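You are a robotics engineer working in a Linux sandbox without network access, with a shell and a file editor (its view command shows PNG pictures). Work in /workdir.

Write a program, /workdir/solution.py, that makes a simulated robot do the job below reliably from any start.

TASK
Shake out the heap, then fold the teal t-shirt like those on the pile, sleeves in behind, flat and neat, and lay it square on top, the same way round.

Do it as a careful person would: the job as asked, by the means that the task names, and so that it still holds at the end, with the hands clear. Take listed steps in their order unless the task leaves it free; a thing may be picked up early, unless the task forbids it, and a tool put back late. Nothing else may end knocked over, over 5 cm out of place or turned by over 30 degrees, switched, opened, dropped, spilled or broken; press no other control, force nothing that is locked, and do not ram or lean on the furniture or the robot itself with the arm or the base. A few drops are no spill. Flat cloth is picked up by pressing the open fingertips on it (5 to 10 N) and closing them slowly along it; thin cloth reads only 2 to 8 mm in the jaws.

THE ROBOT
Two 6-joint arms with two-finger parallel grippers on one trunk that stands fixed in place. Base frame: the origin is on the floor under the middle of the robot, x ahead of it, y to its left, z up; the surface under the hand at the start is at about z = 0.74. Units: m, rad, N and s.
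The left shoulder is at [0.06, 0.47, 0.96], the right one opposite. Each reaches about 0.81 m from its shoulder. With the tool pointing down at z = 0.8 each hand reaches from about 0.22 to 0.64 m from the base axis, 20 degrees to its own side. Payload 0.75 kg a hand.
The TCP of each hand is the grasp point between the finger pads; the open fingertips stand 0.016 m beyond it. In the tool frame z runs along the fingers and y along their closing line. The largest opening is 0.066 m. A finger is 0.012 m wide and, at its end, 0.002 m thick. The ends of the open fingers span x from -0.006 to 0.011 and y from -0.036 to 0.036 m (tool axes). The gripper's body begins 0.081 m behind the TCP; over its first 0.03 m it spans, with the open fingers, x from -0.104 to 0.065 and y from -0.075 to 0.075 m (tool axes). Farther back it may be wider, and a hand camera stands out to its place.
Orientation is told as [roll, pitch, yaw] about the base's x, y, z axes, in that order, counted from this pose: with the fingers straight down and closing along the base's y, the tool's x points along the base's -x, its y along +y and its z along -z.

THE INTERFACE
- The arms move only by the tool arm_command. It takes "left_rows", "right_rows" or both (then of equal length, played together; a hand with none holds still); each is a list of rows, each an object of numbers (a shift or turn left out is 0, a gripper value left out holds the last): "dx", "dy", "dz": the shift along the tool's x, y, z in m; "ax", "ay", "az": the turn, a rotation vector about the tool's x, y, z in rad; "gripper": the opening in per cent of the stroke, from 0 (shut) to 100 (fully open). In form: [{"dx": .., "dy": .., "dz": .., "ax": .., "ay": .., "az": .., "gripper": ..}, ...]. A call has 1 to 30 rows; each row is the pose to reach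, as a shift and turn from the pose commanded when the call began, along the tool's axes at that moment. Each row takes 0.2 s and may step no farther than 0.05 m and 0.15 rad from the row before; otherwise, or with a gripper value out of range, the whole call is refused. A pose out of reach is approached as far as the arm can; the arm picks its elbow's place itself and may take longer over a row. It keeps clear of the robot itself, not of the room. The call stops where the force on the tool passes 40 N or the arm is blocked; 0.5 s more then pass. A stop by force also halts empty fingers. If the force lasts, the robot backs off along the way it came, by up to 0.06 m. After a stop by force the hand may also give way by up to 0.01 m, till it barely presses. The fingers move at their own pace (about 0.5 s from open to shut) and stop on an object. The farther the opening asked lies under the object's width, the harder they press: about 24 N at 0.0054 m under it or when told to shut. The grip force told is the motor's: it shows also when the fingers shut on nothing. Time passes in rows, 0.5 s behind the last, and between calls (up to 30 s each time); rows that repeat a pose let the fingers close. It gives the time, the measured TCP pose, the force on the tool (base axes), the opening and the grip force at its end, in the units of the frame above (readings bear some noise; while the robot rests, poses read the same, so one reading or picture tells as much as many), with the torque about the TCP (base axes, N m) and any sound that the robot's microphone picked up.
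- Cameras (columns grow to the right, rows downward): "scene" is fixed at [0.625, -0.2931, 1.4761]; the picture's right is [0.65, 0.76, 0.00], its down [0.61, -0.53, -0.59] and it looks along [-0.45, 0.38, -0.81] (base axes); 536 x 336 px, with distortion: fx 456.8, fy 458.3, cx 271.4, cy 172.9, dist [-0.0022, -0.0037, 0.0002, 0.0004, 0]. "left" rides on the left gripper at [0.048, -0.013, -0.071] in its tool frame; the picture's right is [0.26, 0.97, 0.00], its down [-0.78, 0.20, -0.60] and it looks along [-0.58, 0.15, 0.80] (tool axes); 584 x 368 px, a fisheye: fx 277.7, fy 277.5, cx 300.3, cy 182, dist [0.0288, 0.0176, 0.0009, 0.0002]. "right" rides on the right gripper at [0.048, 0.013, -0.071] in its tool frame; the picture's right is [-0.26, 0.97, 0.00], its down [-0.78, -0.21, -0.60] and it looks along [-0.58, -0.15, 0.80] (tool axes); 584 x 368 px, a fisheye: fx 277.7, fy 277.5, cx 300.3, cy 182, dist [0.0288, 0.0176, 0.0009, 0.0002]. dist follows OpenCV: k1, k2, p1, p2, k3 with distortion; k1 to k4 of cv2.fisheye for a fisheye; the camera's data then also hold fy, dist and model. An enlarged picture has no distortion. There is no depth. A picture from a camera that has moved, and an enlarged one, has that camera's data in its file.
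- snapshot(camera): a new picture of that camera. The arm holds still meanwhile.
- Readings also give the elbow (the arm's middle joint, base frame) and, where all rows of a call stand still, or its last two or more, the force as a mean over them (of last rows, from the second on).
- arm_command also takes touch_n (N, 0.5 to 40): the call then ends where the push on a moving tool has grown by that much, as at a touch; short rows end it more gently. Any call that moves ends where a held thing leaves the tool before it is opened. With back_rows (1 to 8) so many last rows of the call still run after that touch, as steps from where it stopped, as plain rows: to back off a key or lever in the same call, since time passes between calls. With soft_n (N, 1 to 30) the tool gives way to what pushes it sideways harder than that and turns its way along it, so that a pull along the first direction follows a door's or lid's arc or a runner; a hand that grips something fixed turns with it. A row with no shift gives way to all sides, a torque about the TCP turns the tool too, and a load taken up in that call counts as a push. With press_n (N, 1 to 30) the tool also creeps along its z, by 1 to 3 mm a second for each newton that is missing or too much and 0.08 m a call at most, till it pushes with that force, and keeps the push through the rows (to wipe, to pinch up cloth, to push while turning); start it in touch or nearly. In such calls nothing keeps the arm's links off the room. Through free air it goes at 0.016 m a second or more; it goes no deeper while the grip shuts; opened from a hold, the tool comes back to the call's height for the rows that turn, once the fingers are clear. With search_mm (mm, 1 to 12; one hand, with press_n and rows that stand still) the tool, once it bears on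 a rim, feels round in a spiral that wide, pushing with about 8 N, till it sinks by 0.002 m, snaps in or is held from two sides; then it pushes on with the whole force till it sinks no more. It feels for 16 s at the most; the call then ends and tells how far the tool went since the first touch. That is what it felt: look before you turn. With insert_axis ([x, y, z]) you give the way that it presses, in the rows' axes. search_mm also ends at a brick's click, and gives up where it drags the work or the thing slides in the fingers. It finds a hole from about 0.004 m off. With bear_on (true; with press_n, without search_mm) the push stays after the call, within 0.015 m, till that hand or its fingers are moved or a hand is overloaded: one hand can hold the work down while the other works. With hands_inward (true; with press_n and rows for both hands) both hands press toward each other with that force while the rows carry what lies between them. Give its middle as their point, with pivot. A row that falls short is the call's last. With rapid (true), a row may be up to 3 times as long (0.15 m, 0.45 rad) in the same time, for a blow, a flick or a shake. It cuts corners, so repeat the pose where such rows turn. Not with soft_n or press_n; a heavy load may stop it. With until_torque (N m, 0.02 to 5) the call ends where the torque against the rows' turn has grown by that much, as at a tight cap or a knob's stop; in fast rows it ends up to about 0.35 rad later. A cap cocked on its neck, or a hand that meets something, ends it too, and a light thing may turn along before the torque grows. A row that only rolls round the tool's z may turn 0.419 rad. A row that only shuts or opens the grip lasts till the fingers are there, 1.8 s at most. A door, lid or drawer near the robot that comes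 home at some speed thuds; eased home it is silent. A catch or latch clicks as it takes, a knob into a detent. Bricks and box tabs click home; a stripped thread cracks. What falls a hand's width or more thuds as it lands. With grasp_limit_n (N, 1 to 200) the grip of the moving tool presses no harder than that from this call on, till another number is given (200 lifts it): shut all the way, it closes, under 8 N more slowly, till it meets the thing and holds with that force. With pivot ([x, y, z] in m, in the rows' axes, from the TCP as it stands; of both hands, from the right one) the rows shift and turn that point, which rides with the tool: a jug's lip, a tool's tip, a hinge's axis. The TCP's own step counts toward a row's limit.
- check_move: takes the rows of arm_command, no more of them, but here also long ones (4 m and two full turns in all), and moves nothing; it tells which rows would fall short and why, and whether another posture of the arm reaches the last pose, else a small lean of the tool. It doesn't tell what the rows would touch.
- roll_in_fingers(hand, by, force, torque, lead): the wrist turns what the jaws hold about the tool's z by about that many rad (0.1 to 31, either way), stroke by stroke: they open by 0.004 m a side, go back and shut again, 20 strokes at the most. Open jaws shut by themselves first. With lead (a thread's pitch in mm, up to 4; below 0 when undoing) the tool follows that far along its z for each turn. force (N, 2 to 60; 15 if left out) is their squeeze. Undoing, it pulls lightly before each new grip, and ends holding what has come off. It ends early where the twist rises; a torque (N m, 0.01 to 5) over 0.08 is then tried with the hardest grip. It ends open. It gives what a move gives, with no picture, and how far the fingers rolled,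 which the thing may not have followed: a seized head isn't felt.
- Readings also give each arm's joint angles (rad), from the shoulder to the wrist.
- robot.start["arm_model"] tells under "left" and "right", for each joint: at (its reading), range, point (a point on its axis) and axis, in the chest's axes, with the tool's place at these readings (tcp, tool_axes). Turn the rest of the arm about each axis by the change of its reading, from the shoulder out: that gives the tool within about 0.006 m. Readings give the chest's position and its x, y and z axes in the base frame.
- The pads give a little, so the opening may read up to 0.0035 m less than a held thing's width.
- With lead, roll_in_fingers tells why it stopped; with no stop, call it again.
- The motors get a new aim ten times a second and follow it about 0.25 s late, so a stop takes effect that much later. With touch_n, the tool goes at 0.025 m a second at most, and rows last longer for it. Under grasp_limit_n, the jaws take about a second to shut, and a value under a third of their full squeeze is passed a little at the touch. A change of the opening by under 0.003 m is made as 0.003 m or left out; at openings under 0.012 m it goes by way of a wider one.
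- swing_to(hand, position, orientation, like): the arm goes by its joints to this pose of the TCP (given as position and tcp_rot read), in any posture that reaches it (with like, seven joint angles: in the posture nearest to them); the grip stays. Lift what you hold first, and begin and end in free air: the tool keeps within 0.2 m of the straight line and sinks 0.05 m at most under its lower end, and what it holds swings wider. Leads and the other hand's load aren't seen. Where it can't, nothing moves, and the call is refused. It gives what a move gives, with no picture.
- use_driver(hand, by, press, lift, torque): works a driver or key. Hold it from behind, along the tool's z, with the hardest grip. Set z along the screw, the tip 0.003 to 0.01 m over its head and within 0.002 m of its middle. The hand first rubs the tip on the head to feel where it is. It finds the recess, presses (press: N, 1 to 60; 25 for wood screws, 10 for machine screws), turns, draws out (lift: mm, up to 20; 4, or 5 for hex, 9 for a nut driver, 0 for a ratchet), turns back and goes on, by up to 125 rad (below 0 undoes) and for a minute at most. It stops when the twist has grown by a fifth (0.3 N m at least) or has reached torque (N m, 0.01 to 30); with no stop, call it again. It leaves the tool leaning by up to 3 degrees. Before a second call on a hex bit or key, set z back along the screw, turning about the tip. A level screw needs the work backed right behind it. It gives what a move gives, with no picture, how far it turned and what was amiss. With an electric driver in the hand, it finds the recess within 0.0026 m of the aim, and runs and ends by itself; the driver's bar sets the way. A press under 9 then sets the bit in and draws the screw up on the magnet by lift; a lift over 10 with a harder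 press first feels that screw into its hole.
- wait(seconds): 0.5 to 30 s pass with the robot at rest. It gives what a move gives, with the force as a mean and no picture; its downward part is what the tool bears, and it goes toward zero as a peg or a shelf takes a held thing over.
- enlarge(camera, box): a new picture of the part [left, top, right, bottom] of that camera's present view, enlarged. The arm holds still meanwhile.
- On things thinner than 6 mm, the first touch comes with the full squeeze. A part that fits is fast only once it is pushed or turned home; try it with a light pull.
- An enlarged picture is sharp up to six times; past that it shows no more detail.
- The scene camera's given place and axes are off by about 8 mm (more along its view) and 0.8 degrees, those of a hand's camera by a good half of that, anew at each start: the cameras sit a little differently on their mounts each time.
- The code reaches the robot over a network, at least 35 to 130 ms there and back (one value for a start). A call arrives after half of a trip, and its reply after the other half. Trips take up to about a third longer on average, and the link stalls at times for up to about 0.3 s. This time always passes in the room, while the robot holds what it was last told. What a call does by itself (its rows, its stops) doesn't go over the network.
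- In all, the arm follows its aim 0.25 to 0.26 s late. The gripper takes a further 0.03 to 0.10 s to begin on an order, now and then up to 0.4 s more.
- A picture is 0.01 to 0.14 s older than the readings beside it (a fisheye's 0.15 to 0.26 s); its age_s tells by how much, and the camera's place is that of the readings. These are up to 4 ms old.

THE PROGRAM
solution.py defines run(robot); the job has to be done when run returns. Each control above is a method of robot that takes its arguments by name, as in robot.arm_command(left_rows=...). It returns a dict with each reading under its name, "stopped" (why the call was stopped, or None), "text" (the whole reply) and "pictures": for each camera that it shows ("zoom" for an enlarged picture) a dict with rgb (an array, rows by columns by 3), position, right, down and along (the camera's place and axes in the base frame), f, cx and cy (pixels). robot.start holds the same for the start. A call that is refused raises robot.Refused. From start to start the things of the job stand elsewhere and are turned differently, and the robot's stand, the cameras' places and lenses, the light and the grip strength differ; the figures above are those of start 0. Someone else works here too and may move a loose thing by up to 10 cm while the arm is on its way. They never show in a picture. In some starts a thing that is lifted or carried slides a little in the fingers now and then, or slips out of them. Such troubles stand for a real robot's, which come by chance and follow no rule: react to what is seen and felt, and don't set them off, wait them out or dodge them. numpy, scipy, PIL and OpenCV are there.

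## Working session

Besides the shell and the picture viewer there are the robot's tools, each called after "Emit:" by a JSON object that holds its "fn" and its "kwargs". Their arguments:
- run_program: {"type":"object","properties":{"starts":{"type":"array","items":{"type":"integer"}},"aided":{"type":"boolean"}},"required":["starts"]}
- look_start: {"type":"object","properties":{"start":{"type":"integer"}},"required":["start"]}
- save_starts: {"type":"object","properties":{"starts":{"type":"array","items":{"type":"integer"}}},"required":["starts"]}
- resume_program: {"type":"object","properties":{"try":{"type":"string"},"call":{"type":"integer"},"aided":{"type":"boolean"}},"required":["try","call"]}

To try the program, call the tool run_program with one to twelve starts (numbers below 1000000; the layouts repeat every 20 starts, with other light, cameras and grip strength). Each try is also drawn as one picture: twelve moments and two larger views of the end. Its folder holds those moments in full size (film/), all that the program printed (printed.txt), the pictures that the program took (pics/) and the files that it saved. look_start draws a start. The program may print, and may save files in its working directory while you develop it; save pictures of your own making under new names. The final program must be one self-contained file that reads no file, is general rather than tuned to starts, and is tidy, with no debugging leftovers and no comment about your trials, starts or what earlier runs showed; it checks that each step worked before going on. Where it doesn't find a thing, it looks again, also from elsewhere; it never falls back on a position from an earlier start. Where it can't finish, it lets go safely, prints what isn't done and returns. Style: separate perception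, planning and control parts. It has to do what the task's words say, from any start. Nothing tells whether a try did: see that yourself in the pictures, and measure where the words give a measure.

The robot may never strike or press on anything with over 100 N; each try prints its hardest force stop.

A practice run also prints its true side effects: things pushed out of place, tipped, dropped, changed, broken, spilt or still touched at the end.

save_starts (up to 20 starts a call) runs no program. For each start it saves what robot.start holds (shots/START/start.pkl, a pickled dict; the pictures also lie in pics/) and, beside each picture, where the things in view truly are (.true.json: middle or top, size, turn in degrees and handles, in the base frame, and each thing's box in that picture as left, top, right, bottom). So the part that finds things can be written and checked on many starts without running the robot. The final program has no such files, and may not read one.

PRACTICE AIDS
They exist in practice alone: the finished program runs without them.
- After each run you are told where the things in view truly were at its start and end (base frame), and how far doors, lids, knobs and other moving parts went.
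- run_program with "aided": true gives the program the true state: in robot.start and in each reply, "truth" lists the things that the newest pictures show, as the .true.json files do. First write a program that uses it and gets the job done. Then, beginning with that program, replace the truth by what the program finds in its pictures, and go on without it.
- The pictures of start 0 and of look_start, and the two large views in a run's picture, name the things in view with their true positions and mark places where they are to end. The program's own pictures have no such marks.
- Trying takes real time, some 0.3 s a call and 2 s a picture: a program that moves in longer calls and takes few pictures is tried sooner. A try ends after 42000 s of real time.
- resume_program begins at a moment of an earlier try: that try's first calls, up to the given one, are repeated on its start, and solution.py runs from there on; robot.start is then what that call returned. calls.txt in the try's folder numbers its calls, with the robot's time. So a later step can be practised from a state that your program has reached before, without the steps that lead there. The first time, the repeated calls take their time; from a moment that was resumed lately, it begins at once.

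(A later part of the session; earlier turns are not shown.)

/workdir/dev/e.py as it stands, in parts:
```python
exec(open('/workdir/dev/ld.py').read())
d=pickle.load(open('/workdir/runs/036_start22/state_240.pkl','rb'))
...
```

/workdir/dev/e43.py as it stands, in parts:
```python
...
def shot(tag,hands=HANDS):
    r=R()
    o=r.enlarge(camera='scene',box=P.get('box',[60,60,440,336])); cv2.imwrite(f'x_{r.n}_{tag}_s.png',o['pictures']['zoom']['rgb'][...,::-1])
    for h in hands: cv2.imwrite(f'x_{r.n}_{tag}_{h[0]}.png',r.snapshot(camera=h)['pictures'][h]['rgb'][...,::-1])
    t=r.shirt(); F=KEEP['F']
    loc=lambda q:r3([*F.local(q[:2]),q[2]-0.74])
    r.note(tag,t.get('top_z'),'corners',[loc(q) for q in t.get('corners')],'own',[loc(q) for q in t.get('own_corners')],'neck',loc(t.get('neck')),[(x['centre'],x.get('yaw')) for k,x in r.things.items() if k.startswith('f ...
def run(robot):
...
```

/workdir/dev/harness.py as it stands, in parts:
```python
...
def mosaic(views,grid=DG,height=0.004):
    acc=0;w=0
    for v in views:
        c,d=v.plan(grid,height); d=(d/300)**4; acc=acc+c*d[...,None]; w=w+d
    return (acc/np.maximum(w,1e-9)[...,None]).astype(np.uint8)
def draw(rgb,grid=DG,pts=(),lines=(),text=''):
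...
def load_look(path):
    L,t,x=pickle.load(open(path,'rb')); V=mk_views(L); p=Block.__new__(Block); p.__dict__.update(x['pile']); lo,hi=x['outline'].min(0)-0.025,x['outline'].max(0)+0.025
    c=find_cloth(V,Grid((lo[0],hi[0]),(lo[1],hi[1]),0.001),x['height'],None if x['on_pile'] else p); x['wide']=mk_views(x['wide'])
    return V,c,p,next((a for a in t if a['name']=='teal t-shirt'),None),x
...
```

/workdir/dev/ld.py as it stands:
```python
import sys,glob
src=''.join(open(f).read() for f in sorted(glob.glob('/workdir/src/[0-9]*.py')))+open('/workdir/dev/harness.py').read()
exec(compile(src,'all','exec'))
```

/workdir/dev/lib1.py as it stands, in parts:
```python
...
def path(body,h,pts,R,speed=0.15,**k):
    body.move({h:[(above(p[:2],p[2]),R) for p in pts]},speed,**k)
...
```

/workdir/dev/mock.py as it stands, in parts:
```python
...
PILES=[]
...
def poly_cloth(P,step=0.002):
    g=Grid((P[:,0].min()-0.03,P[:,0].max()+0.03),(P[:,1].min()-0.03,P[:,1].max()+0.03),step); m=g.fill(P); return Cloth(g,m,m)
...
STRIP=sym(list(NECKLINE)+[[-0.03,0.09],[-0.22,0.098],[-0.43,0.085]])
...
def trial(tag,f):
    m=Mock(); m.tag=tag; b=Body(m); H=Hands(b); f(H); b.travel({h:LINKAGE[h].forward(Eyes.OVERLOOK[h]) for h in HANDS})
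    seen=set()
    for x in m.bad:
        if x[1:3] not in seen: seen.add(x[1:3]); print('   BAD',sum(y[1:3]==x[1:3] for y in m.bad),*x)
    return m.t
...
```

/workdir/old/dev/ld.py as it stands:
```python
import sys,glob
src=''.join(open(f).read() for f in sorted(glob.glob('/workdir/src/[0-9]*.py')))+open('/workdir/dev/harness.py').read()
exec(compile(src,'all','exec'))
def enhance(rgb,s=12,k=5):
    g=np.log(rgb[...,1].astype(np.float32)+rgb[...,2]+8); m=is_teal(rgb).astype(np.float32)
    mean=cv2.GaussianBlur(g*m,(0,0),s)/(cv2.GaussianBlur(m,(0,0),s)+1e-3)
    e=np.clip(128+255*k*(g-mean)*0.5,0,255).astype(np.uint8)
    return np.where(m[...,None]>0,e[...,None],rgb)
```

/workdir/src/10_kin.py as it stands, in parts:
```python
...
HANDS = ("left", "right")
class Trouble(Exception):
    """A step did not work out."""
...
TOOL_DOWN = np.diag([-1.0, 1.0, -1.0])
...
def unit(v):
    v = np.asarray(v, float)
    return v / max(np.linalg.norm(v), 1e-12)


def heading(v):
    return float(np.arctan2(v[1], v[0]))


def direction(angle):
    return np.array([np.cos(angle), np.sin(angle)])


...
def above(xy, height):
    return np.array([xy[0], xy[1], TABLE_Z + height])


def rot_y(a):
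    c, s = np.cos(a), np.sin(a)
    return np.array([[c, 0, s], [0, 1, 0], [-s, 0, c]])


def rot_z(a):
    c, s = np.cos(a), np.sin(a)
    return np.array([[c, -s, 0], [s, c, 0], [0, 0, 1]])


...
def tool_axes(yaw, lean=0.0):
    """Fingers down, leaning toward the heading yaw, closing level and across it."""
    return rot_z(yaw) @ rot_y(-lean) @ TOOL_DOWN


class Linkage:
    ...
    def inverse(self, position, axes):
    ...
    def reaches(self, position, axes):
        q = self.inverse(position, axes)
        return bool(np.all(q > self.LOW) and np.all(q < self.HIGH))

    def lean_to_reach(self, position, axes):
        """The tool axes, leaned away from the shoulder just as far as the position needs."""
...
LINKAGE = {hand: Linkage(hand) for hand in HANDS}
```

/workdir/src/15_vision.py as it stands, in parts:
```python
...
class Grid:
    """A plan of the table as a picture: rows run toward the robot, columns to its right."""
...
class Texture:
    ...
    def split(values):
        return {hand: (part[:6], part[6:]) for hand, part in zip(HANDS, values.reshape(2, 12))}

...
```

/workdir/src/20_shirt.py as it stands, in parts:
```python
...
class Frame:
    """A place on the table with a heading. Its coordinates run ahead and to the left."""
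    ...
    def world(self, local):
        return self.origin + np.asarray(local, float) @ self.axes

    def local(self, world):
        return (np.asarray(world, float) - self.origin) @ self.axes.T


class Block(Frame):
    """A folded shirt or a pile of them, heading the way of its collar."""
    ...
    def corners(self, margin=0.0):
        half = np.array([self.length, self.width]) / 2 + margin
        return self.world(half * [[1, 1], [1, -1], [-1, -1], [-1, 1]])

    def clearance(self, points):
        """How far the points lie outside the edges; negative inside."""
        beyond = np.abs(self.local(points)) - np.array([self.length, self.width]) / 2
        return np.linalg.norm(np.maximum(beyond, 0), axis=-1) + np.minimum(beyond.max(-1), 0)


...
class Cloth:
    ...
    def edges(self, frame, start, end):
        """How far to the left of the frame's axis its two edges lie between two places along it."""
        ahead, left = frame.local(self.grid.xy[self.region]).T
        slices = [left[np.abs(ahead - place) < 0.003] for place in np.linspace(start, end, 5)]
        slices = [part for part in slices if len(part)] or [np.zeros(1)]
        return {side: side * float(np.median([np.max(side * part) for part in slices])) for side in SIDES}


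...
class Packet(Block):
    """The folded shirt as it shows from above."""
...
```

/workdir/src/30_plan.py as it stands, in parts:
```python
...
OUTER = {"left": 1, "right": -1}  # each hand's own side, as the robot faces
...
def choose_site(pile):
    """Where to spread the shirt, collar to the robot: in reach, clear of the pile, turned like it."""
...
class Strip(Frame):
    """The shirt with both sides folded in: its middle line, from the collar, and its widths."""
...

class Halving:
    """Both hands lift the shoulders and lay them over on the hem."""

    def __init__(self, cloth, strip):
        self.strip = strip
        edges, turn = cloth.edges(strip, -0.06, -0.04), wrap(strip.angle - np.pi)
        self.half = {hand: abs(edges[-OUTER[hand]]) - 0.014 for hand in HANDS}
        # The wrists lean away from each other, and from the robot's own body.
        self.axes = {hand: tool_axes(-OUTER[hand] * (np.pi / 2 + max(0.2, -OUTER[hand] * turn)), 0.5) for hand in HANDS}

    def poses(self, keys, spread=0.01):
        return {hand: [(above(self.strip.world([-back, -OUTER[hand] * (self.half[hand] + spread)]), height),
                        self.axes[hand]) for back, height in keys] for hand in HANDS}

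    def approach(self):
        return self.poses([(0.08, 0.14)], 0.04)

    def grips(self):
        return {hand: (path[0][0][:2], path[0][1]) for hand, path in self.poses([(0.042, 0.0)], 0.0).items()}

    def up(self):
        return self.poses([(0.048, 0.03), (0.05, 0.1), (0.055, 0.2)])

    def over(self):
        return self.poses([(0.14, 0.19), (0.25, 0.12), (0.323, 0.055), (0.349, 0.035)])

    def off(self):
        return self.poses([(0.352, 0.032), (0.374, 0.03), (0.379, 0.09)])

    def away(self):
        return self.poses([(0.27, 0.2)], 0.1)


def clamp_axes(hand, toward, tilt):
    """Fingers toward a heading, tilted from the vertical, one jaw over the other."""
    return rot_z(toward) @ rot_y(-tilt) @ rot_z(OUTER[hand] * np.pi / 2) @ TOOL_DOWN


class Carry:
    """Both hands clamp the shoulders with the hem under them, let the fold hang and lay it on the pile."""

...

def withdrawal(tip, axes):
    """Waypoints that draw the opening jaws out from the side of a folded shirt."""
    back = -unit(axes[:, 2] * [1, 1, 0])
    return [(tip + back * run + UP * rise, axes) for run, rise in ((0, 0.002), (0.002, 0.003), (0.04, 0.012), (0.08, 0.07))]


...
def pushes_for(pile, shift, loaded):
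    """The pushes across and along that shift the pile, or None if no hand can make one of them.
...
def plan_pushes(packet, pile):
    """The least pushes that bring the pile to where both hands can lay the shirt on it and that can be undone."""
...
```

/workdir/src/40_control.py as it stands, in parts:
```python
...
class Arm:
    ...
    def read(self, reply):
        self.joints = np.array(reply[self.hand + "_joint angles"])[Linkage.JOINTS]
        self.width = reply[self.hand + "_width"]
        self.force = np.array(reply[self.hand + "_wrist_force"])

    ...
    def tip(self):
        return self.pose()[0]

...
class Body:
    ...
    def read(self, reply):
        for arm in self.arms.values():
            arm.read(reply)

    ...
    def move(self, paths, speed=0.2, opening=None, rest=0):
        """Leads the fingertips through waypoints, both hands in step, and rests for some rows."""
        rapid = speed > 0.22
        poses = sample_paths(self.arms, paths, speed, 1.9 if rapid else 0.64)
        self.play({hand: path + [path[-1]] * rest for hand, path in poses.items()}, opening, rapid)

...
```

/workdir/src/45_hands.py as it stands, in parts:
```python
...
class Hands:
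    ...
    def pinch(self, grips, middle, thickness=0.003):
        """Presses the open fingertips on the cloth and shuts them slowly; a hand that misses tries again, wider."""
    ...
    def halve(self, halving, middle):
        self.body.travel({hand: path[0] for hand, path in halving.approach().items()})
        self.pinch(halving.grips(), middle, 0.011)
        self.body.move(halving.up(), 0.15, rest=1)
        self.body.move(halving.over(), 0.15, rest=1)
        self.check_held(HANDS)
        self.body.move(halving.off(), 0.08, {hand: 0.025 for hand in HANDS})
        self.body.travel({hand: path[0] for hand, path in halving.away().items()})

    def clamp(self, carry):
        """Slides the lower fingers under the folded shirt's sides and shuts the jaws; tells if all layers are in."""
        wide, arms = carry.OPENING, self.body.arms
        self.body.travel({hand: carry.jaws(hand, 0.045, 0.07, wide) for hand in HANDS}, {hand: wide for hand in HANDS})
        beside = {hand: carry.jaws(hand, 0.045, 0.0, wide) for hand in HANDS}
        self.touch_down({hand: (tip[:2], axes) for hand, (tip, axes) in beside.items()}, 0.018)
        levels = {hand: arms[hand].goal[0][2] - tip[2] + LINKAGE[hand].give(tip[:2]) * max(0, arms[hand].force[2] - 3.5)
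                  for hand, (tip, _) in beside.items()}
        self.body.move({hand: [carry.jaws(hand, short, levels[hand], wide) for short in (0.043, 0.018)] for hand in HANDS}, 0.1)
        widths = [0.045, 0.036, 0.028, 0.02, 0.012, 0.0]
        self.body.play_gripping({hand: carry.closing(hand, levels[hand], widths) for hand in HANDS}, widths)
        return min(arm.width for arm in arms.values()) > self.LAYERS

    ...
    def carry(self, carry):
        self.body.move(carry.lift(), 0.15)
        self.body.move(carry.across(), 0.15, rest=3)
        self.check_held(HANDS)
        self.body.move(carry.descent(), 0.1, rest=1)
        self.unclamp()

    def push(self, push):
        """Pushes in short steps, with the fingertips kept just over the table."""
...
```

View /workdir/m.png

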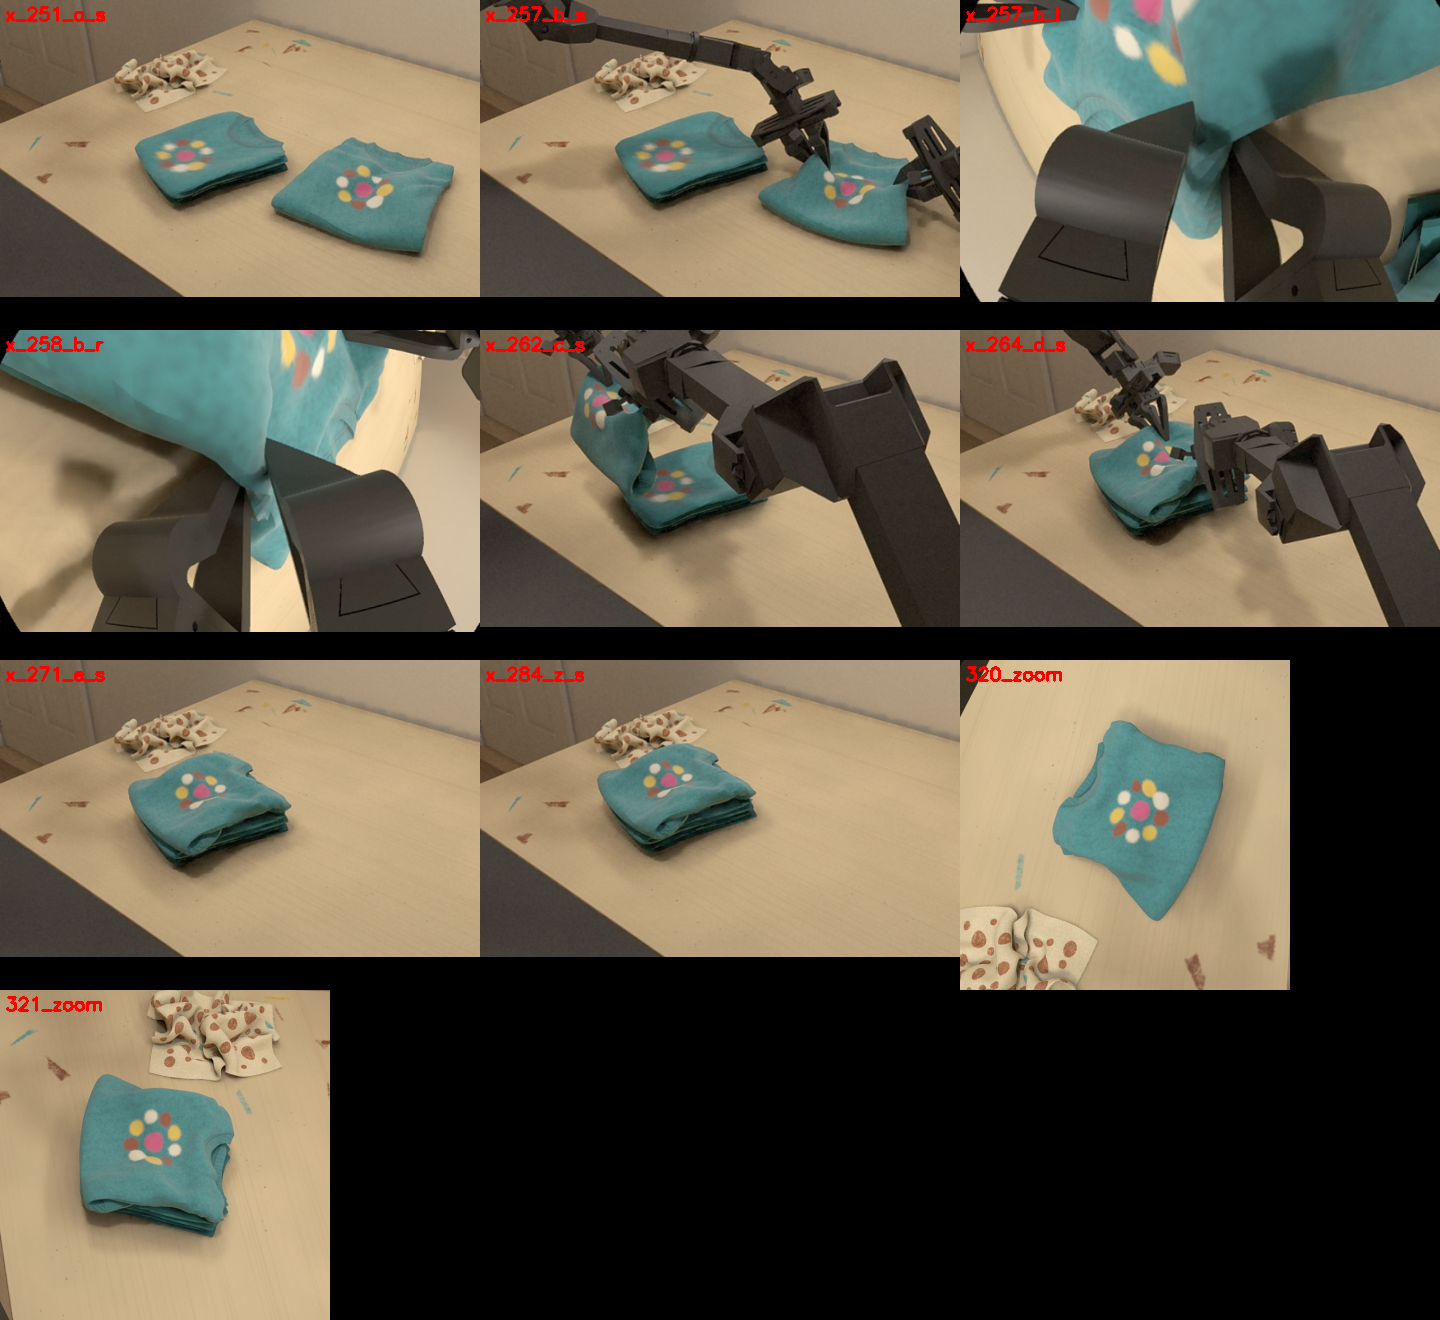

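```bash
cd /workdir && cat > /tmp/fl.py <<'EOF'
exec(open('/workdir/dev/ld.py').read())
import re
I=[]
for s in (12,13,15,16,19,20,22,23):
    d=f'/workdir/runs/036_start{s}'; F=sorted(glob.glob(d+'/views_*.pkl')); row=[]
    for k,f in enumerate(F[-4:-1]):
        V,c,p,t,x=load_look(f); G=Grid((0.22,0.72),(-0.22,0.14),0.0015)
        im=mosaic(V,G,0.008 if k<2 else 0.02); im=(255*(im/255.)**0.8).astype(np.uint8)
        if k==2:
            pk=Packet(c,np.array([1,0.])); L=pk.local(np.array(t['corners'])[:,:2])
            print(s,'true',L.round(3).tolist(),'widths',[round(e[1]-e[-1],3) for e in (c.edges(pk,a,a+0.01) for a in (-0.105,-0.08,-0.04,0,0.04,0.07))],t['top_z'],[pk.local(q[:2]).round(3).tolist() for q in t['own_corners'][:2]])
        if k: row.append(draw(im,G,text=str(s)))
    I.append(np.hstack(row))
while len(I)%3: I.append(I[0]*0)
cv2.imwrite('/workdir/m.png',np.vstack([np.hstack(I[i:i+3]) for i in range(0,len(I),3)]))
EOF
python3 /tmp/fl.py
```

```text
12 true [[-0.092, 0.112], [-0.118, -0.105], [0.112, -0.103], [0.119, 0.093]] widths [0.205, 0.221, 0.232, 0.226, 0.214, 0.205] 0.782 [[0.032, 0.027], [-0.001, -0.013]]
13 true [[-0.087, 0.116], [-0.111, -0.099], [0.106, -0.103], [0.112, 0.098]] widths [0.208, 0.216, 0.216, 0.211, 0.197, 0.196] 0.783 [[0.045, 0.027], [0.027, -0.064]]
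15 true [[-0.087, 0.117], [-0.111, -0.098], [0.109, -0.079], [0.091, 0.098]] widths [0.188, 0.22, 0.218, 0.214, 0.204, 0.196] 0.778 [[0.012, 0.105], [0.019, -0.089]]
16 true [[-0.095, 0.108], [-0.106, -0.107], [0.112, -0.087], [0.102, 0.103]] widths [0.212, 0.223, 0.219, 0.215, 0.201, 0.193] 0.778 [[0.056, 0.015], [0.03, -0.045]]
19 true [[-0.102, 0.092], [-0.111, -0.108], [0.107, -0.107], [0.106, 0.092]] widths [0.199, 0.219, 0.226, 0.221, 0.211, 0.206] 0.778 [[0.047, 0.004], [0.03, -0.062]]
20 true [[-0.1, 0.116], [-0.115, -0.116], [0.105, -0.094], [0.094, 0.1]] widths [0.229, 0.226, 0.223, 0.214, 0.199, 0.193] 0.776 [[0.049, 0.018], [0.027, -0.057]]
22 true [[-0.119, 0.113], [-0.105, -0.114], [0.097, -0.1], [0.108, 0.083]] widths [0.219, 0.219, 0.208, 0.196, 0.189, 0.181] 0.779 [[0.025, 0.048], [0.026, -0.027]]
23 true [[-0.103, 0.092], [-0.112, -0.113], [0.113, -0.117], [0.08, 0.117]] widths [0.217, 0.231, 0.257, 0.261, 0.247, 0.234] 0.781 [[0.042, -0.009], [0.007, -0.097]]
```

View /workdir/m.png

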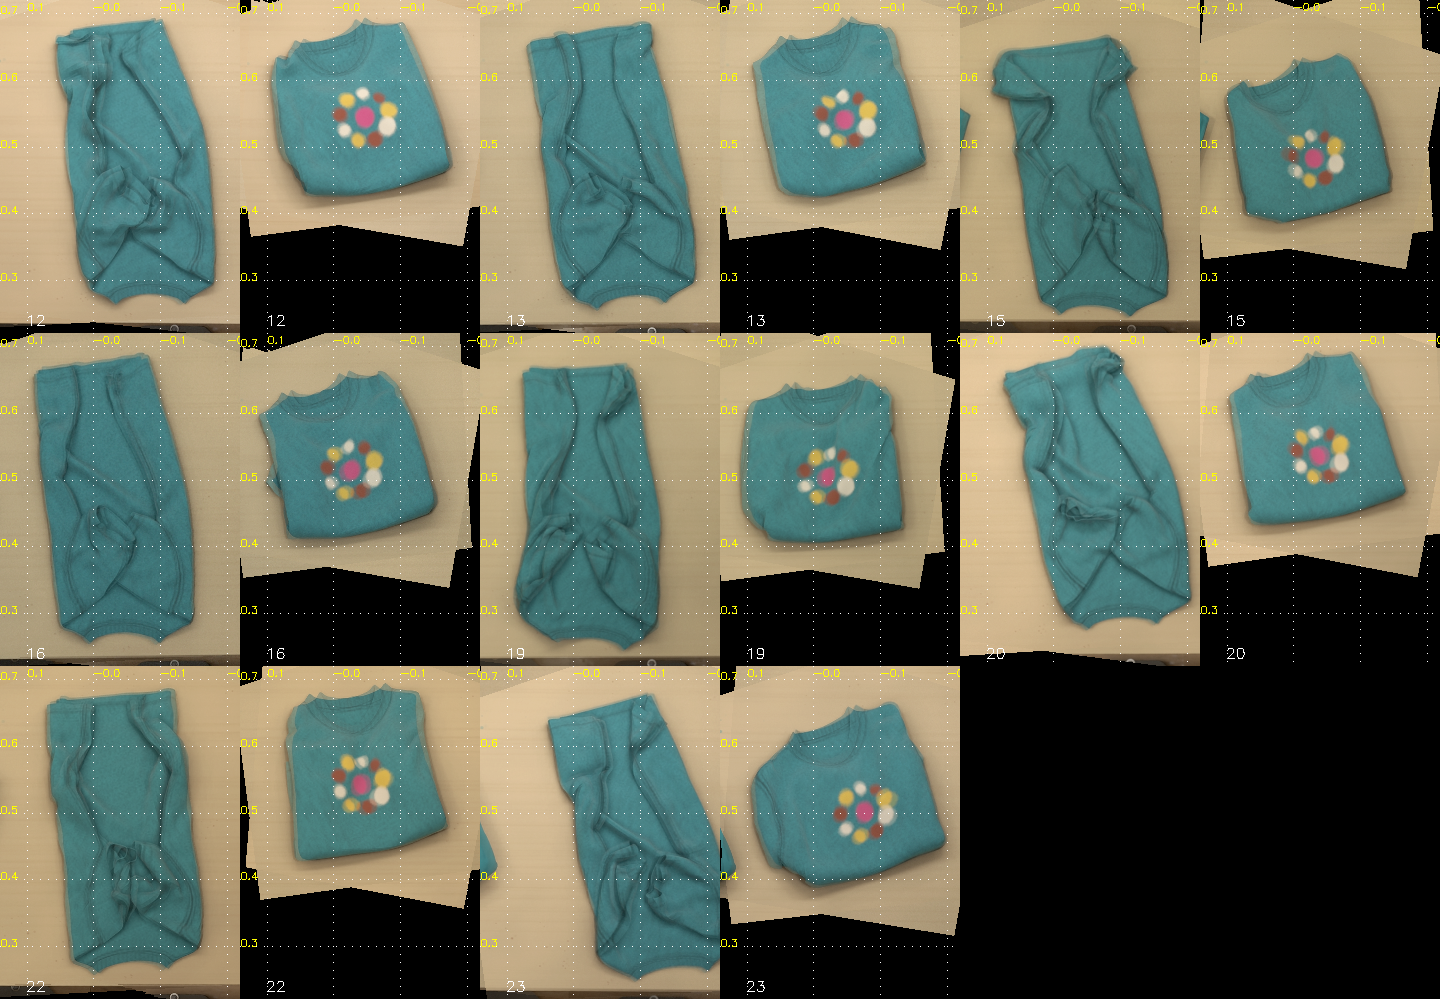

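```bash
cd /workdir && mkdir -p old/v047 && cp src/*.py old/v047/ && python3 - <<'EOF'
p='src/30_plan.py'; s=open(p).read()
i=s.index('class Halving:'); j=s.index('def withdrawal')
s=s[:i]+'''class Halving:
    """Both hands lift the hem and lay it over on the shoulders, a little short of the collar."""

    SHORT, INSIDE = 0.05, 0.028

    def __init__(self, cloth, strip):
        self.strip, self.start, self.end, self.axes = strip, {}, {}, {}
        ahead, left = strip.local(cloth.outline).T
        edges = cloth.edges(strip, 0.02 - strip.length, 0.05 - strip.length)
        for hand in HANDS:
            line = edges[-OUTER[hand]] + OUTER[hand] * self.INSIDE
            hem = ahead[np.abs(left - line) < 0.015].min()
            inset, self.axes[hand] = self.grip(hand, hem, line)
            self.start[hand], self.end[hand] = np.array([hem + inset, line]), np.array([-self.SHORT - inset, line])

    def grip(self, hand, hem, line):
        """How far in from the hem the hand reaches, and its axes, with the wrist leaning away from the other one."""
        for inset in np.arange(0.022, 0.07, 0.004):
            for yaw in np.arange(1.3, 0.55, -0.1):
                for lean in (0.55, 0.65, 0.75):
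                    axes = tool_axes(-OUTER[hand] * yaw, lean)
                    if LINKAGE[hand].reaches(above(self.strip.world([hem + inset, line]), -0.004), axes):
                        return inset, axes
        raise Trouble("the hem is out of reach")

    def poses(self, keys, spread=0.008):
        """For each (share of the way, height) the poses of both hands, spread a little to keep the hem taut."""
        return {hand: [(above(self.strip.world(self.start[hand] + share * (self.end[hand] - self.start[hand])
                                               - [0, OUTER[hand] * spread]), height), self.axes[hand])
                       for share, height in keys] for hand in HANDS}

    def approach(self):
        return self.poses([(0.1, 0.12)], 0.03)

    def grips(self):
        return {hand: (path[0][0][:2], path[0][1]) for hand, path in self.poses([(0.0, 0.0)], 0.0).items()}

    def over(self):
        return self.poses([(0.03, 0.03), (0.2, 0.1), (0.46, 0.165), (0.72, 0.125), (0.92, 0.065), (1.0, 0.035)])

    def off(self):
        return self.poses([(1.01, 0.032), (1.06, 0.03), (1.07, 0.09)])

    def away(self):
        return self.poses([(0.8, 0.2)], 0.1)


def clamp_axes(hand, toward, tilt, roll):
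    """Fingers toward a heading and tilted from the vertical; at a roll of 0 or a half turn one jaw is over the other."""
    return rot_z(toward) @ rot_y(-tilt) @ rot_z(OUTER[hand] * (np.pi / 2 - roll)) @ TOOL_DOWN


class Carry:
    """Both hands clamp the shoulders with the hem on them, let the fold hang and lay the shirt face up on the pile.

    Places on the shirt are told as it is to lie in the end: ahead of its middle and to the left.
    """

    OPENING, DEPTH = 0.055, 0.035
    TILT = {"left": 0.55, "right": 0.7}

    def __init__(self, packet, pile, back=0.072):
        self.packet, self.pile, self.top = packet, pile, pile.height + 0.01
        ahead, self.hang = packet.length / 2 - back, packet.length - back
        edges = packet.cloth.edges(packet, ahead - 0.02, ahead + 0.01)
        self.held = {hand: np.array([ahead, -edges[-OUTER[hand]] - OUTER[hand] * self.DEPTH]) for hand in HANDS}
        self.toward = {"left": min(-1.3, -1.15 - pile.angle), "right": float(np.clip(1.2 - pile.angle, 0.85, 1.3))}

    def on_table(self, hand, place, height, tilt, roll):
        """The pose at a place of the shirt while that still lies face down."""
        return (above(self.packet.world(place * [1, -1]), height),
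                clamp_axes(hand, self.packet.angle - self.toward[hand], tilt, roll))

    def jaws(self, hand, short, height, opening):
        """The pose with the lower fingertip so far short of where it is to hold, and so high."""
        tilt = self.TILT[hand]
        middle = self.held[hand] + direction(self.toward[hand]) * (opening / 2 * np.cos(tilt) - short)
        return self.on_table(hand, middle, height + opening / 2 * np.sin(tilt), tilt, np.pi)

    def closing(self, hand, height, widths):
        """Poses in which the lower finger goes on under the cloth while the upper one comes straight down."""
        return [self.jaws(hand, min(0.018, max(width - 0.006, 0) * np.cos(self.TILT[hand])), height, max(width, 0.008))
                for width in widths]

    def place(self, hand, back):
        return self.held[hand] + [-back, 0.003 * OUTER[hand]]

    def lift(self):
        return {hand: [self.on_table(hand, self.place(hand, back), height, 0.8, roll) for back, height, roll in (
            (0.004, 0.03, 2.95), (0.04, 0.1, 2.4), (0.1, self.top + self.hang + 0.02, 1.8))] for hand in HANDS}

    def above_pile(self, keys):
        target = Frame(self.pile.world([0.004, 0]), self.pile.angle)
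        return {hand: [(above(target.world(self.place(hand, back)), self.top + rise),
                        clamp_axes(hand, target.angle + self.toward[hand], 0.8, roll))
                       for back, rise, roll in keys] for hand in HANDS}

    def across(self):
        return self.above_pile([(self.hang - 0.025, self.hang + 0.02, 1.7)])

    def descent(self):
        return self.above_pile([(self.hang - 0.025, self.hang - 0.02, 1.7), (0.075, 0.1, 1.5), (0.03, 0.058, 1.2),
                                (0.004, 0.032, 0.8), (0.0, 0.018, 0.1)])

    def in_reach(self):
        """Whether the right hand can go all the way with its wrist still bent."""
        linkage = LINKAGE["right"]
        poses = [(tip, linkage.lean_to_reach(tip, axes)) for tip, axes in self.descent()["right"][::2]]
        return all(linkage.reaches(*pose) and linkage.inverse(*pose)[4] > 0.25 for pose in poses)


'''+s[j:]
open(p,'w').write(s)
p='src/45_hands.py'; s=open(p).read()
s=s.replace('''        self.pinch(halving.grips(), middle, 0.011)
        self.body.move(halving.up(), 0.15, rest=1)
''','''        self.pinch(halving.grips(), middle, 0.008)
''')
s=s.replace("carry.jaws(hand, 0.045, 0.07, wide)","carry.jaws(hand, 0.052, 0.07, wide)").replace("carry.jaws(hand, 0.045, 0.0, wide)","carry.jaws(hand, 0.052, 0.0, wide)").replace("for short in (0.043, 0.018)","for short in (0.05, 0.018)")
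open(p,'w').write(s)
EOF
cat > /tmp/need.py <<'EOF'
exec(open('/workdir/dev/mock.py').read().split('if __name__')[0])
for i,pile in enumerate(PILES):
    site=choose_site(pile); site=Frame(site.world([-0.02,0]),site.angle); t0=time.time()
    sc=poly_cloth(site.world(STRIP*[0.98,0.92])); st=Strip(sc,site); h=Halving(sc,st); trial('halve',lambda H:H.halve(h,sc.centre))
    pk=Block(site.world([-0.11,0]),site.angle,0.22,0.19); pk.cloth=poly_cloth(pk.corners())
    try: P=plan_pushes(pk,pile)
    except Trouble: print(i,'none'); continue
    m=P[-1].moved if P else pile; B=pushes_for(m,m.local(pile.origin),True); c=Carry(pk,m); tip,ax=c.jaws('left',0,0,0.008)
    print(i,round(np.degrees(pile.angle)),pile.local(m.origin),'zone',round(m.clearance(tip[:2]+0.11*-unit(ax[:2,2])),3),[(round(-h.end[k][0]-h.SHORT,3),round(heading(h.axes[k][:,2]),2),round(np.arccos(-h.axes[k][2,2]),2)) for k in HANDS])
    trial('carry',lambda H:(H.clamp(c),H.carry(c)))
    for p in P+B: trial('push',lambda H:H.push(p))
EOF
python3 /tmp/need.py | sed 's/np.float64//g'; for s in 12 13 16 19 20 22; do awk -v s=$s '/STRIP/{print s, t, n; exit} {if (match($0,/real=[0-9]+/)) {t+=substr($0,RSTART+5,RLENGTH-5); n=$1}}' runs/036_start$s/log.txt; done
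```

```text
   BAD 4 halve right jump [ 0.43  -0.121  0.878] [ 0.04 -0.01  0.09 -0.86 -0.05  0.89]
0 15 [-0.    -0.075] zone 0.034 [((0.046), -0.8, (0.75)), ((0.026), 0.7, (0.75))]
   BAD 2 carry left reach [ 0.335 -0.032  0.767] [ 0.94  0.72  1.65  1.13  0.39 -3.1 ] 0.0
   BAD 2 carry left jump [ 0.336 -0.029  0.785] [-0.03 -0.05  0.07  0.3   0.03  6.06]
   BAD 2 carry right reach [ 0.387 -0.135  0.846] [0.48 0.66 1.47 0.76 1.35 3.08] 0.0
   BAD 1 carry right jump [ 0.394 -0.134  0.862] [-0.   -0.01 -0.05 -0.01  0.04 -6.14]
   BAD 4 halve right jump [ 0.436 -0.129  0.878] [ 0.03 -0.01  0.09 -0.85 -0.07  0.87]
   BAD 7 halve right reach [ 0.396 -0.14   0.826] [ 0.81  0.31  2.22 -2.71  0.18  2.8 ] 0.0
1 8 [-0.    -0.045] zone 0.054 [((0.034), -0.7, (0.75)), ((0.03), 0.7, (0.75))]
   BAD 3 carry left reach [ 0.334 -0.044  0.786] [0.92 0.7  1.65 1.33 0.45 3.05] 0.0
   BAD 2 carry left jump [ 0.334 -0.044  0.786] [-0.03 -0.05  0.08  0.28  0.02  6.09]
   BAD 2 carry right reach [ 0.392 -0.147  0.846] [0.45 0.64 1.52 0.78 1.32 3.08] 0.0
   BAD 1 carry right jump [ 0.399 -0.146  0.862] [-0.   -0.01 -0.05 -0.01  0.04 -6.14]
   BAD 2 halve right jump [ 0.374 -0.161  0.894] [-0.22 -0.15 -0.06  0.75 -0.05 -0.92]
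2 -17 [ 0.   -0.03] zone 0.068 [((0.046), -0.7, (0.75)), ((0.022), 0.6, (0.75))]
   BAD 14 carry left reach [0.334 0.029 0.787] [ 0.84  0.6   1.73  0.82  0.59 -3.12] 0.0
   BAD 6 carry left jump [0.337 0.027 0.767] [-0.    0.05 -0.01  0.06 -0.04  6.22]
   BAD 2 carry right reach [ 0.372 -0.112  0.831] [0.53 0.53 1.82 1.07 0.94 3.02] 0.0
   BAD 1 carry right jump [ 0.379 -0.111  0.847] [-0.01 -0.02 -0.03 -0.04  0.03 -6.12]
   BAD 4 halve right jump [ 0.437 -0.132  0.878] [ 0.03 -0.01  0.1  -0.84 -0.07  0.86]
   BAD 7 halve right reach [ 0.397 -0.143  0.826] [ 0.8   0.31  2.23 -2.75  0.18  2.83] 0.0
3 25 [-0.07  0.  ] zone 0.061 [((0.03), -0.7, (0.75)), ((0.03), 0.7, (0.75))]
   BAD 3 carry left jump [ 0.332 -0.051  0.768] [-0.02 -0.08  0.11  0.52 -0.08 -0.46]
   BAD 1 carry left reach [ 0.345 -0.043  0.822] [0.99 0.59 1.77 1.78 0.22 3.09] 0.0
   BAD 2 carry right reach [ 0.394 -0.15   0.847] [0.47 0.73 1.33 0.67 1.5  3.02] 0.0
   BAD 1 carry right jump [ 0.401 -0.148  0.863] [-0.   -0.   -0.05 -0.    0.05 -6.14]
   BAD 4 halve right jump [ 0.435 -0.123  0.878] [ 0.03 -0.01  0.09 -0.79 -0.06  0.82]
   BAD 5 halve right reach [ 0.376 -0.137  0.805] [ 0.86  0.35  2.27 -2.72  0.27  2.85] 0.0
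4 19 [-0.   -0.09] zone 0.072 [((0.038), -0.8, (0.75)), ((0.03), 0.7, (0.75))]
   BAD 2 carry left jump [ 0.334 -0.035  0.786] [-0.02 -0.05  0.08  0.41  0.02  5.95]
   BAD 1 carry left reach [ 0.347 -0.033  0.822] [ 0.92  0.59  1.76  1.57  0.36 -3.14] 0.0
   BAD 2 carry right reach [ 0.39  -0.141  0.846] [0.48 0.71 1.38 0.71 1.45 3.05] 0.0
   BAD 1 carry right jump [ 0.397 -0.14   0.863] [-0.   -0.01 -0.05 -0.01  0.04 -6.14]
   BAD 2 halve right jump [ 0.374 -0.161  0.894] [-0.22 -0.15 -0.06  0.75 -0.05 -0.92]
5 -4 [ 0.   -0.06] zone 0.03 [((0.046), -0.7, (0.75)), ((0.022), 0.6, (0.75))]
   BAD 14 carry left reach [0.334 0.029 0.787] [ 0.84  0.6   1.73  0.82  0.59 -3.12] 0.0
   BAD 6 carry left jump [0.337 0.027 0.767] [-0.    0.05 -0.01  0.06 -0.04  6.22]
   BAD 2 carry right reach [ 0.372 -0.112  0.831] [0.53 0.54 1.8  1.05 0.96 3.02] 0.0
   BAD 1 carry right jump [ 0.379 -0.111  0.847] [-0.01 -0.02 -0.03 -0.03  0.03 -6.12]
   BAD 4 halve right jump [ 0.423 -0.095  0.879] [ 0.04 -0.01  0.09 -0.59 -0.03  0.62]
6 -3 [ 0.    -0.065] zone 0.027 [((0.042), -0.7, (0.75)), ((0.026), 0.7, (0.75))]
   BAD 14 carry left reach [0.332 0.035 0.808] [ 0.84  0.54  1.74  0.77  0.63 -3.07] 0.0
   BAD 4 carry left jump [0.337 0.032 0.766] [-0.    0.05 -0.01  0.06 -0.03  6.22]
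   BAD 2 carry right reach [ 0.372 -0.107  0.831] [0.54 0.55 1.77 1.03 0.98 3.03] 0.0
   BAD 1 carry right jump [ 0.379 -0.106  0.847] [-0.01 -0.02 -0.03 -0.03  0.03 -6.12]
   BAD 4 halve right jump [ 0.43  -0.121  0.878] [ 0.04 -0.01  0.09 -0.86 -0.05  0.89]
7 -11 [0. 0.] zone 0.095 [((0.046), -0.8, (0.75)), ((0.026), 0.7, (0.75))]
   BAD 4 carry left reach [ 0.335 -0.004  0.751] [ 0.9   0.72  1.64  0.89  0.48 -3.07] 0.0
   BAD 2 carry left jump [ 0.336 -0.029  0.786] [-0.03 -0.04  0.07  0.24  0.03  6.1 ]
   BAD 1 carry right reach [ 0.387 -0.135  0.846] [ 0.46  0.53  1.75  0.96  1.07 -3.14] 0.0
   BAD 1 carry right jump [ 0.387 -0.135  0.846] [-0.01 -0.02 -0.04 -0.03  0.03 -6.12]
   BAD 2 halve right jump [ 0.374 -0.161  0.894] [-0.22 -0.15 -0.06  0.75 -0.05 -0.92]
8 -14 [-0.    -0.015] zone 0.076 [((0.046), -0.7, (0.75)), ((0.022), 0.6, (0.75))]
   BAD 14 carry left reach [0.334 0.029 0.787] [ 0.84  0.6   1.73  0.82  0.59 -3.12] 0.0
   BAD 6 carry left jump [0.337 0.027 0.767] [-0.    0.05 -0.01  0.06 -0.04  6.22]
   BAD 2 carry right reach [ 0.372 -0.112  0.831] [0.53 0.53 1.82 1.07 0.94 3.02] 0.0
   BAD 1 carry right jump [ 0.379 -0.111  0.847] [-0.01 -0.02 -0.03 -0.04  0.03 -6.12]
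   BAD 4 halve right jump [ 0.433 -0.129  0.877] [ 0.03 -0.01  0.09 -0.55 -0.02  0.58]
9 5 [-0.    -0.015] zone 0.081 [((0.042), -0.8, (0.75)), ((0.026), 0.6, (0.75))]
   BAD 3 carry left reach [ 0.334 -0.044  0.767] [ 0.94  0.75  1.57  1.05  0.45 -3.07] 0.0
   BAD 2 carry left jump [ 0.334 -0.04   0.786] [-0.03 -0.05  0.07  0.26  0.02  6.1 ]
   BAD 1 carry right reach [ 0.391 -0.146  0.846] [0.44 0.61 1.58 0.82 1.26 3.1 ] 0.0
   BAD 1 carry right jump [ 0.398 -0.145  0.862] [-0.   -0.01 -0.04 -0.01  0.04 -6.13]
   BAD 3 halve right jump [ 0.417 -0.117  0.852] [ 0.03  0.02  0.08 -0.52  0.01  0.55]
10 31 [-0.1  0. ] zone 0.036 [((0.026), -0.7, (0.75)), ((0.034), 0.6, (0.75))]
   BAD 3 carry left jump [ 0.334 -0.029  0.766] [-0.02 -0.08  0.11  0.75 -0.07 -0.69]
   BAD 1 carry left reach [ 0.356 -0.021  0.839] [ 0.96  0.52  1.83  1.85  0.2  -3.12] 0.0
   BAD 2 carry right reach [ 0.391 -0.131  0.847] [0.5  0.73 1.33 0.71 1.47 3.07] 0.0
   BAD 1 carry right jump [ 0.397 -0.13   0.864] [-0.   -0.   -0.05 -0.    0.04 -6.14]
   BAD 4 halve right jump [ 0.432 -0.115  0.878] [ 0.03 -0.01  0.09 -0.75 -0.05  0.77]
11 13 [-0.    -0.075] zone 0.028 [((0.042), -0.8, (0.75)), ((0.03), 0.7, (0.75))]
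   BAD 3 carry left reach [ 0.333 -0.     0.746] [ 0.92  0.71  1.69  0.95  0.41 -3.07] 0.0
   BAD 2 carry left jump [ 0.336 -0.024  0.785] [-0.03 -0.04  0.07  0.27  0.03  6.07]
   BAD 1 carry right reach [ 0.387 -0.13   0.846] [0.49 0.66 1.48 0.78 1.33 3.1 ] 0.0
   BAD 1 carry right jump [ 0.394 -0.129  0.863] [-0.   -0.01 -0.05 -0.01  0.04 -6.14]
   BAD 2 halve right jump [ 0.374 -0.161  0.894] [-0.22 -0.15 -0.06  0.75 -0.05 -0.92]
12 -4 [-0.   -0.05] zone 0.046 [((0.046), -0.7, (0.75)), ((0.022), 0.6, (0.75))]
   BAD 14 carry left reach [0.334 0.029 0.787] [ 0.84  0.6   1.73  0.82  0.59 -3.12] 0.0
   BAD 6 carry left jump [0.337 0.027 0.767] [-0.    0.05 -0.01  0.06 -0.04  6.22]
   BAD 2 carry right reach [ 0.372 -0.112  0.831] [0.53 0.54 1.8  1.05 0.96 3.02] 0.0
   BAD 1 carry right jump [ 0.379 -0.111  0.847] [-0.01 -0.02 -0.03 -0.03  0.03 -6.12]
   BAD 4 halve right jump [ 0.423 -0.095  0.879] [ 0.04 -0.01  0.09 -0.59 -0.03  0.62]
13 -15 [-0.    -0.015] zone 0.077 [((0.042), -0.7, (0.75)), ((0.026), 0.7, (0.75))]
   BAD 14 carry left reach [0.332 0.035 0.808] [ 0.84  0.54  1.74  0.77  0.63 -3.07] 0.0
   BAD 4 carry left jump [0.337 0.032 0.766] [-0.    0.05 -0.01  0.06 -0.03  6.22]
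   BAD 2 carry right reach [ 0.372 -0.106  0.831] [0.54 0.53 1.81 1.07 0.94 3.03] 0.0
   BAD 1 carry right jump [ 0.379 -0.106  0.847] [-0.01 -0.02 -0.03 -0.04  0.03 -6.12]
   BAD 4 halve right jump [ 0.435 -0.137  0.877] [ 0.03 -0.01  0.1  -0.63 -0.02  0.65]
14 8 [ 0.    -0.015] zone 0.076 [((0.034), -0.7, (0.75)), ((0.026), 0.6, (0.75))]
   BAD 2 carry left reach [ 0.333 -0.052  0.787] [0.94 0.71 1.63 1.32 0.43 3.09] 0.0
   BAD 2 carry left jump [ 0.333 -0.052  0.787] [-0.03 -0.05  0.08  0.3   0.01  6.07]
   BAD 2 carry right reach [ 0.394 -0.155  0.846] [0.43 0.64 1.51 0.77 1.34 3.06] 0.0
   BAD 1 carry right jump [ 0.401 -0.154  0.862] [-0.   -0.01 -0.05 -0.01  0.04 -6.14]
   BAD 4 halve right jump [ 0.43  -0.121  0.878] [ 0.04 -0.01  0.09 -0.86 -0.05  0.89]
15 -16 [ 0.   -0.02] zone 0.094 [((0.046), -0.8, (0.75)), ((0.026), 0.7, (0.75))]
   BAD 4 carry left reach [ 0.335 -0.004  0.751] [ 0.9   0.72  1.64  0.89  0.48 -3.07] 0.0
   BAD 2 carry left jump [ 0.336 -0.029  0.786] [-0.03 -0.04  0.07  0.24  0.03  6.1 ]
   BAD 1 carry right reach [ 0.387 -0.135  0.846] [ 0.46  0.53  1.75  0.96  1.07 -3.14] 0.0
   BAD 1 carry right jump [ 0.387 -0.135  0.846] [-0.01 -0.02 -0.04 -0.03  0.03 -6.12]
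   BAD 1 halve right jump [ 0.413 -0.189  0.963] [-0.22 -0.16 -0.04  0.75 -0.06 -0.93]
16 -22 [-0.    -0.015] zone 0.073 [((0.046), -0.7, (0.75)), ((0.022), 0.6, (0.75))]
   BAD 13 carry left reach [0.333 0.038 0.808] [ 0.83  0.54  1.74  0.78  0.64 -3.09] 0.0
   BAD 2 carry left jump [0.335 0.037 0.786] [-0.    0.05  0.    0.06 -0.04  6.23]
   BAD 2 carry right reach [ 0.37  -0.103  0.831] [0.55 0.53 1.82 1.09 0.92 3.04] 0.0
   BAD 1 carry right jump [ 0.377 -0.103  0.847] [-0.01 -0.02 -0.03 -0.04  0.03 -6.12]
   BAD 4 halve right jump [ 0.415 -0.081  0.879] [ 0.05 -0.01  0.08 -0.49 -0.03  0.53]
   BAD 2 halve left jump [0.388 0.027 0.83 ] [ 0.04  0.03  0.05 -0.57 -0.    0.6 ]
17 -9 [ 0.   -0.07] zone 0.024 [((0.046), -0.8, (0.75)), ((0.022), 0.7, (0.75))]
   BAD 7 carry left reach [0.332 0.056 0.828] [ 0.8   0.48  1.77  0.74  0.72 -3.11] 0.0
   BAD 2 carry left jump [0.334 0.054 0.807] [-0.    0.05  0.01  0.05 -0.04  6.23]
   BAD 1 carry right reach [ 0.365 -0.087  0.832] [0.59 0.52 1.82 1.13 0.87 3.07] 0.0
   BAD 1 carry right jump [ 0.372 -0.087  0.848] [-0.01 -0.02 -0.03 -0.04  0.03 -6.11]
   BAD 4 halve right jump [ 0.432 -0.115  0.878] [ 0.03 -0.01  0.09 -0.75 -0.05  0.77]
18 25 [-0.08  -0.025] zone 0.03 [((0.042), -0.8, (0.75)), ((0.03), 0.7, (0.75))]
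   BAD 2 carry left reach [ 0.335 -0.027  0.766] [ 0.98  0.69  1.72  1.25  0.25 -3.05] 0.0
   BAD 2 carry left jump [ 0.335 -0.024  0.785] [-0.02 -0.05  0.08  0.47  0.03  5.89]
   BAD 2 carry right reach [ 0.387 -0.13   0.847] [0.5  0.71 1.38 0.73 1.42 3.07] 0.0
   BAD 1 carry right jump [ 0.394 -0.129  0.863] [-0.   -0.01 -0.05 -0.01  0.04 -6.14]
   BAD 4 halve right jump [ 0.418 -0.087  0.879] [ 0.04 -0.01  0.08 -0.54 -0.03  0.57]
   BAD 2 halve left jump [0.388 0.021 0.831] [ 0.04  0.03  0.05 -0.52 -0.    0.55]
19 0 [ 0.    -0.095] zone 0.016 [((0.046), -0.8, (0.75)), ((0.022), 0.7, (0.75))]
   BAD 14 carry left reach [0.331 0.047 0.828] [ 0.81  0.49  1.75  0.73  0.7  -3.07] 0.0
   BAD 2 carry left jump [0.336 0.045 0.786] [-0.    0.05  0.    0.06 -0.04  6.23]
   BAD 2 carry right reach [ 0.367 -0.094  0.831] [0.56 0.56 1.75 1.04 0.97 3.05] 0.0
   BAD 1 carry right jump [ 0.375 -0.094  0.847] [-0.01 -0.02 -0.03 -0.03  0.03 -6.12]
12 2477 225
13 3302 280
16 2473 224
19 2641 230
20 2257 204
22 2405 218
```

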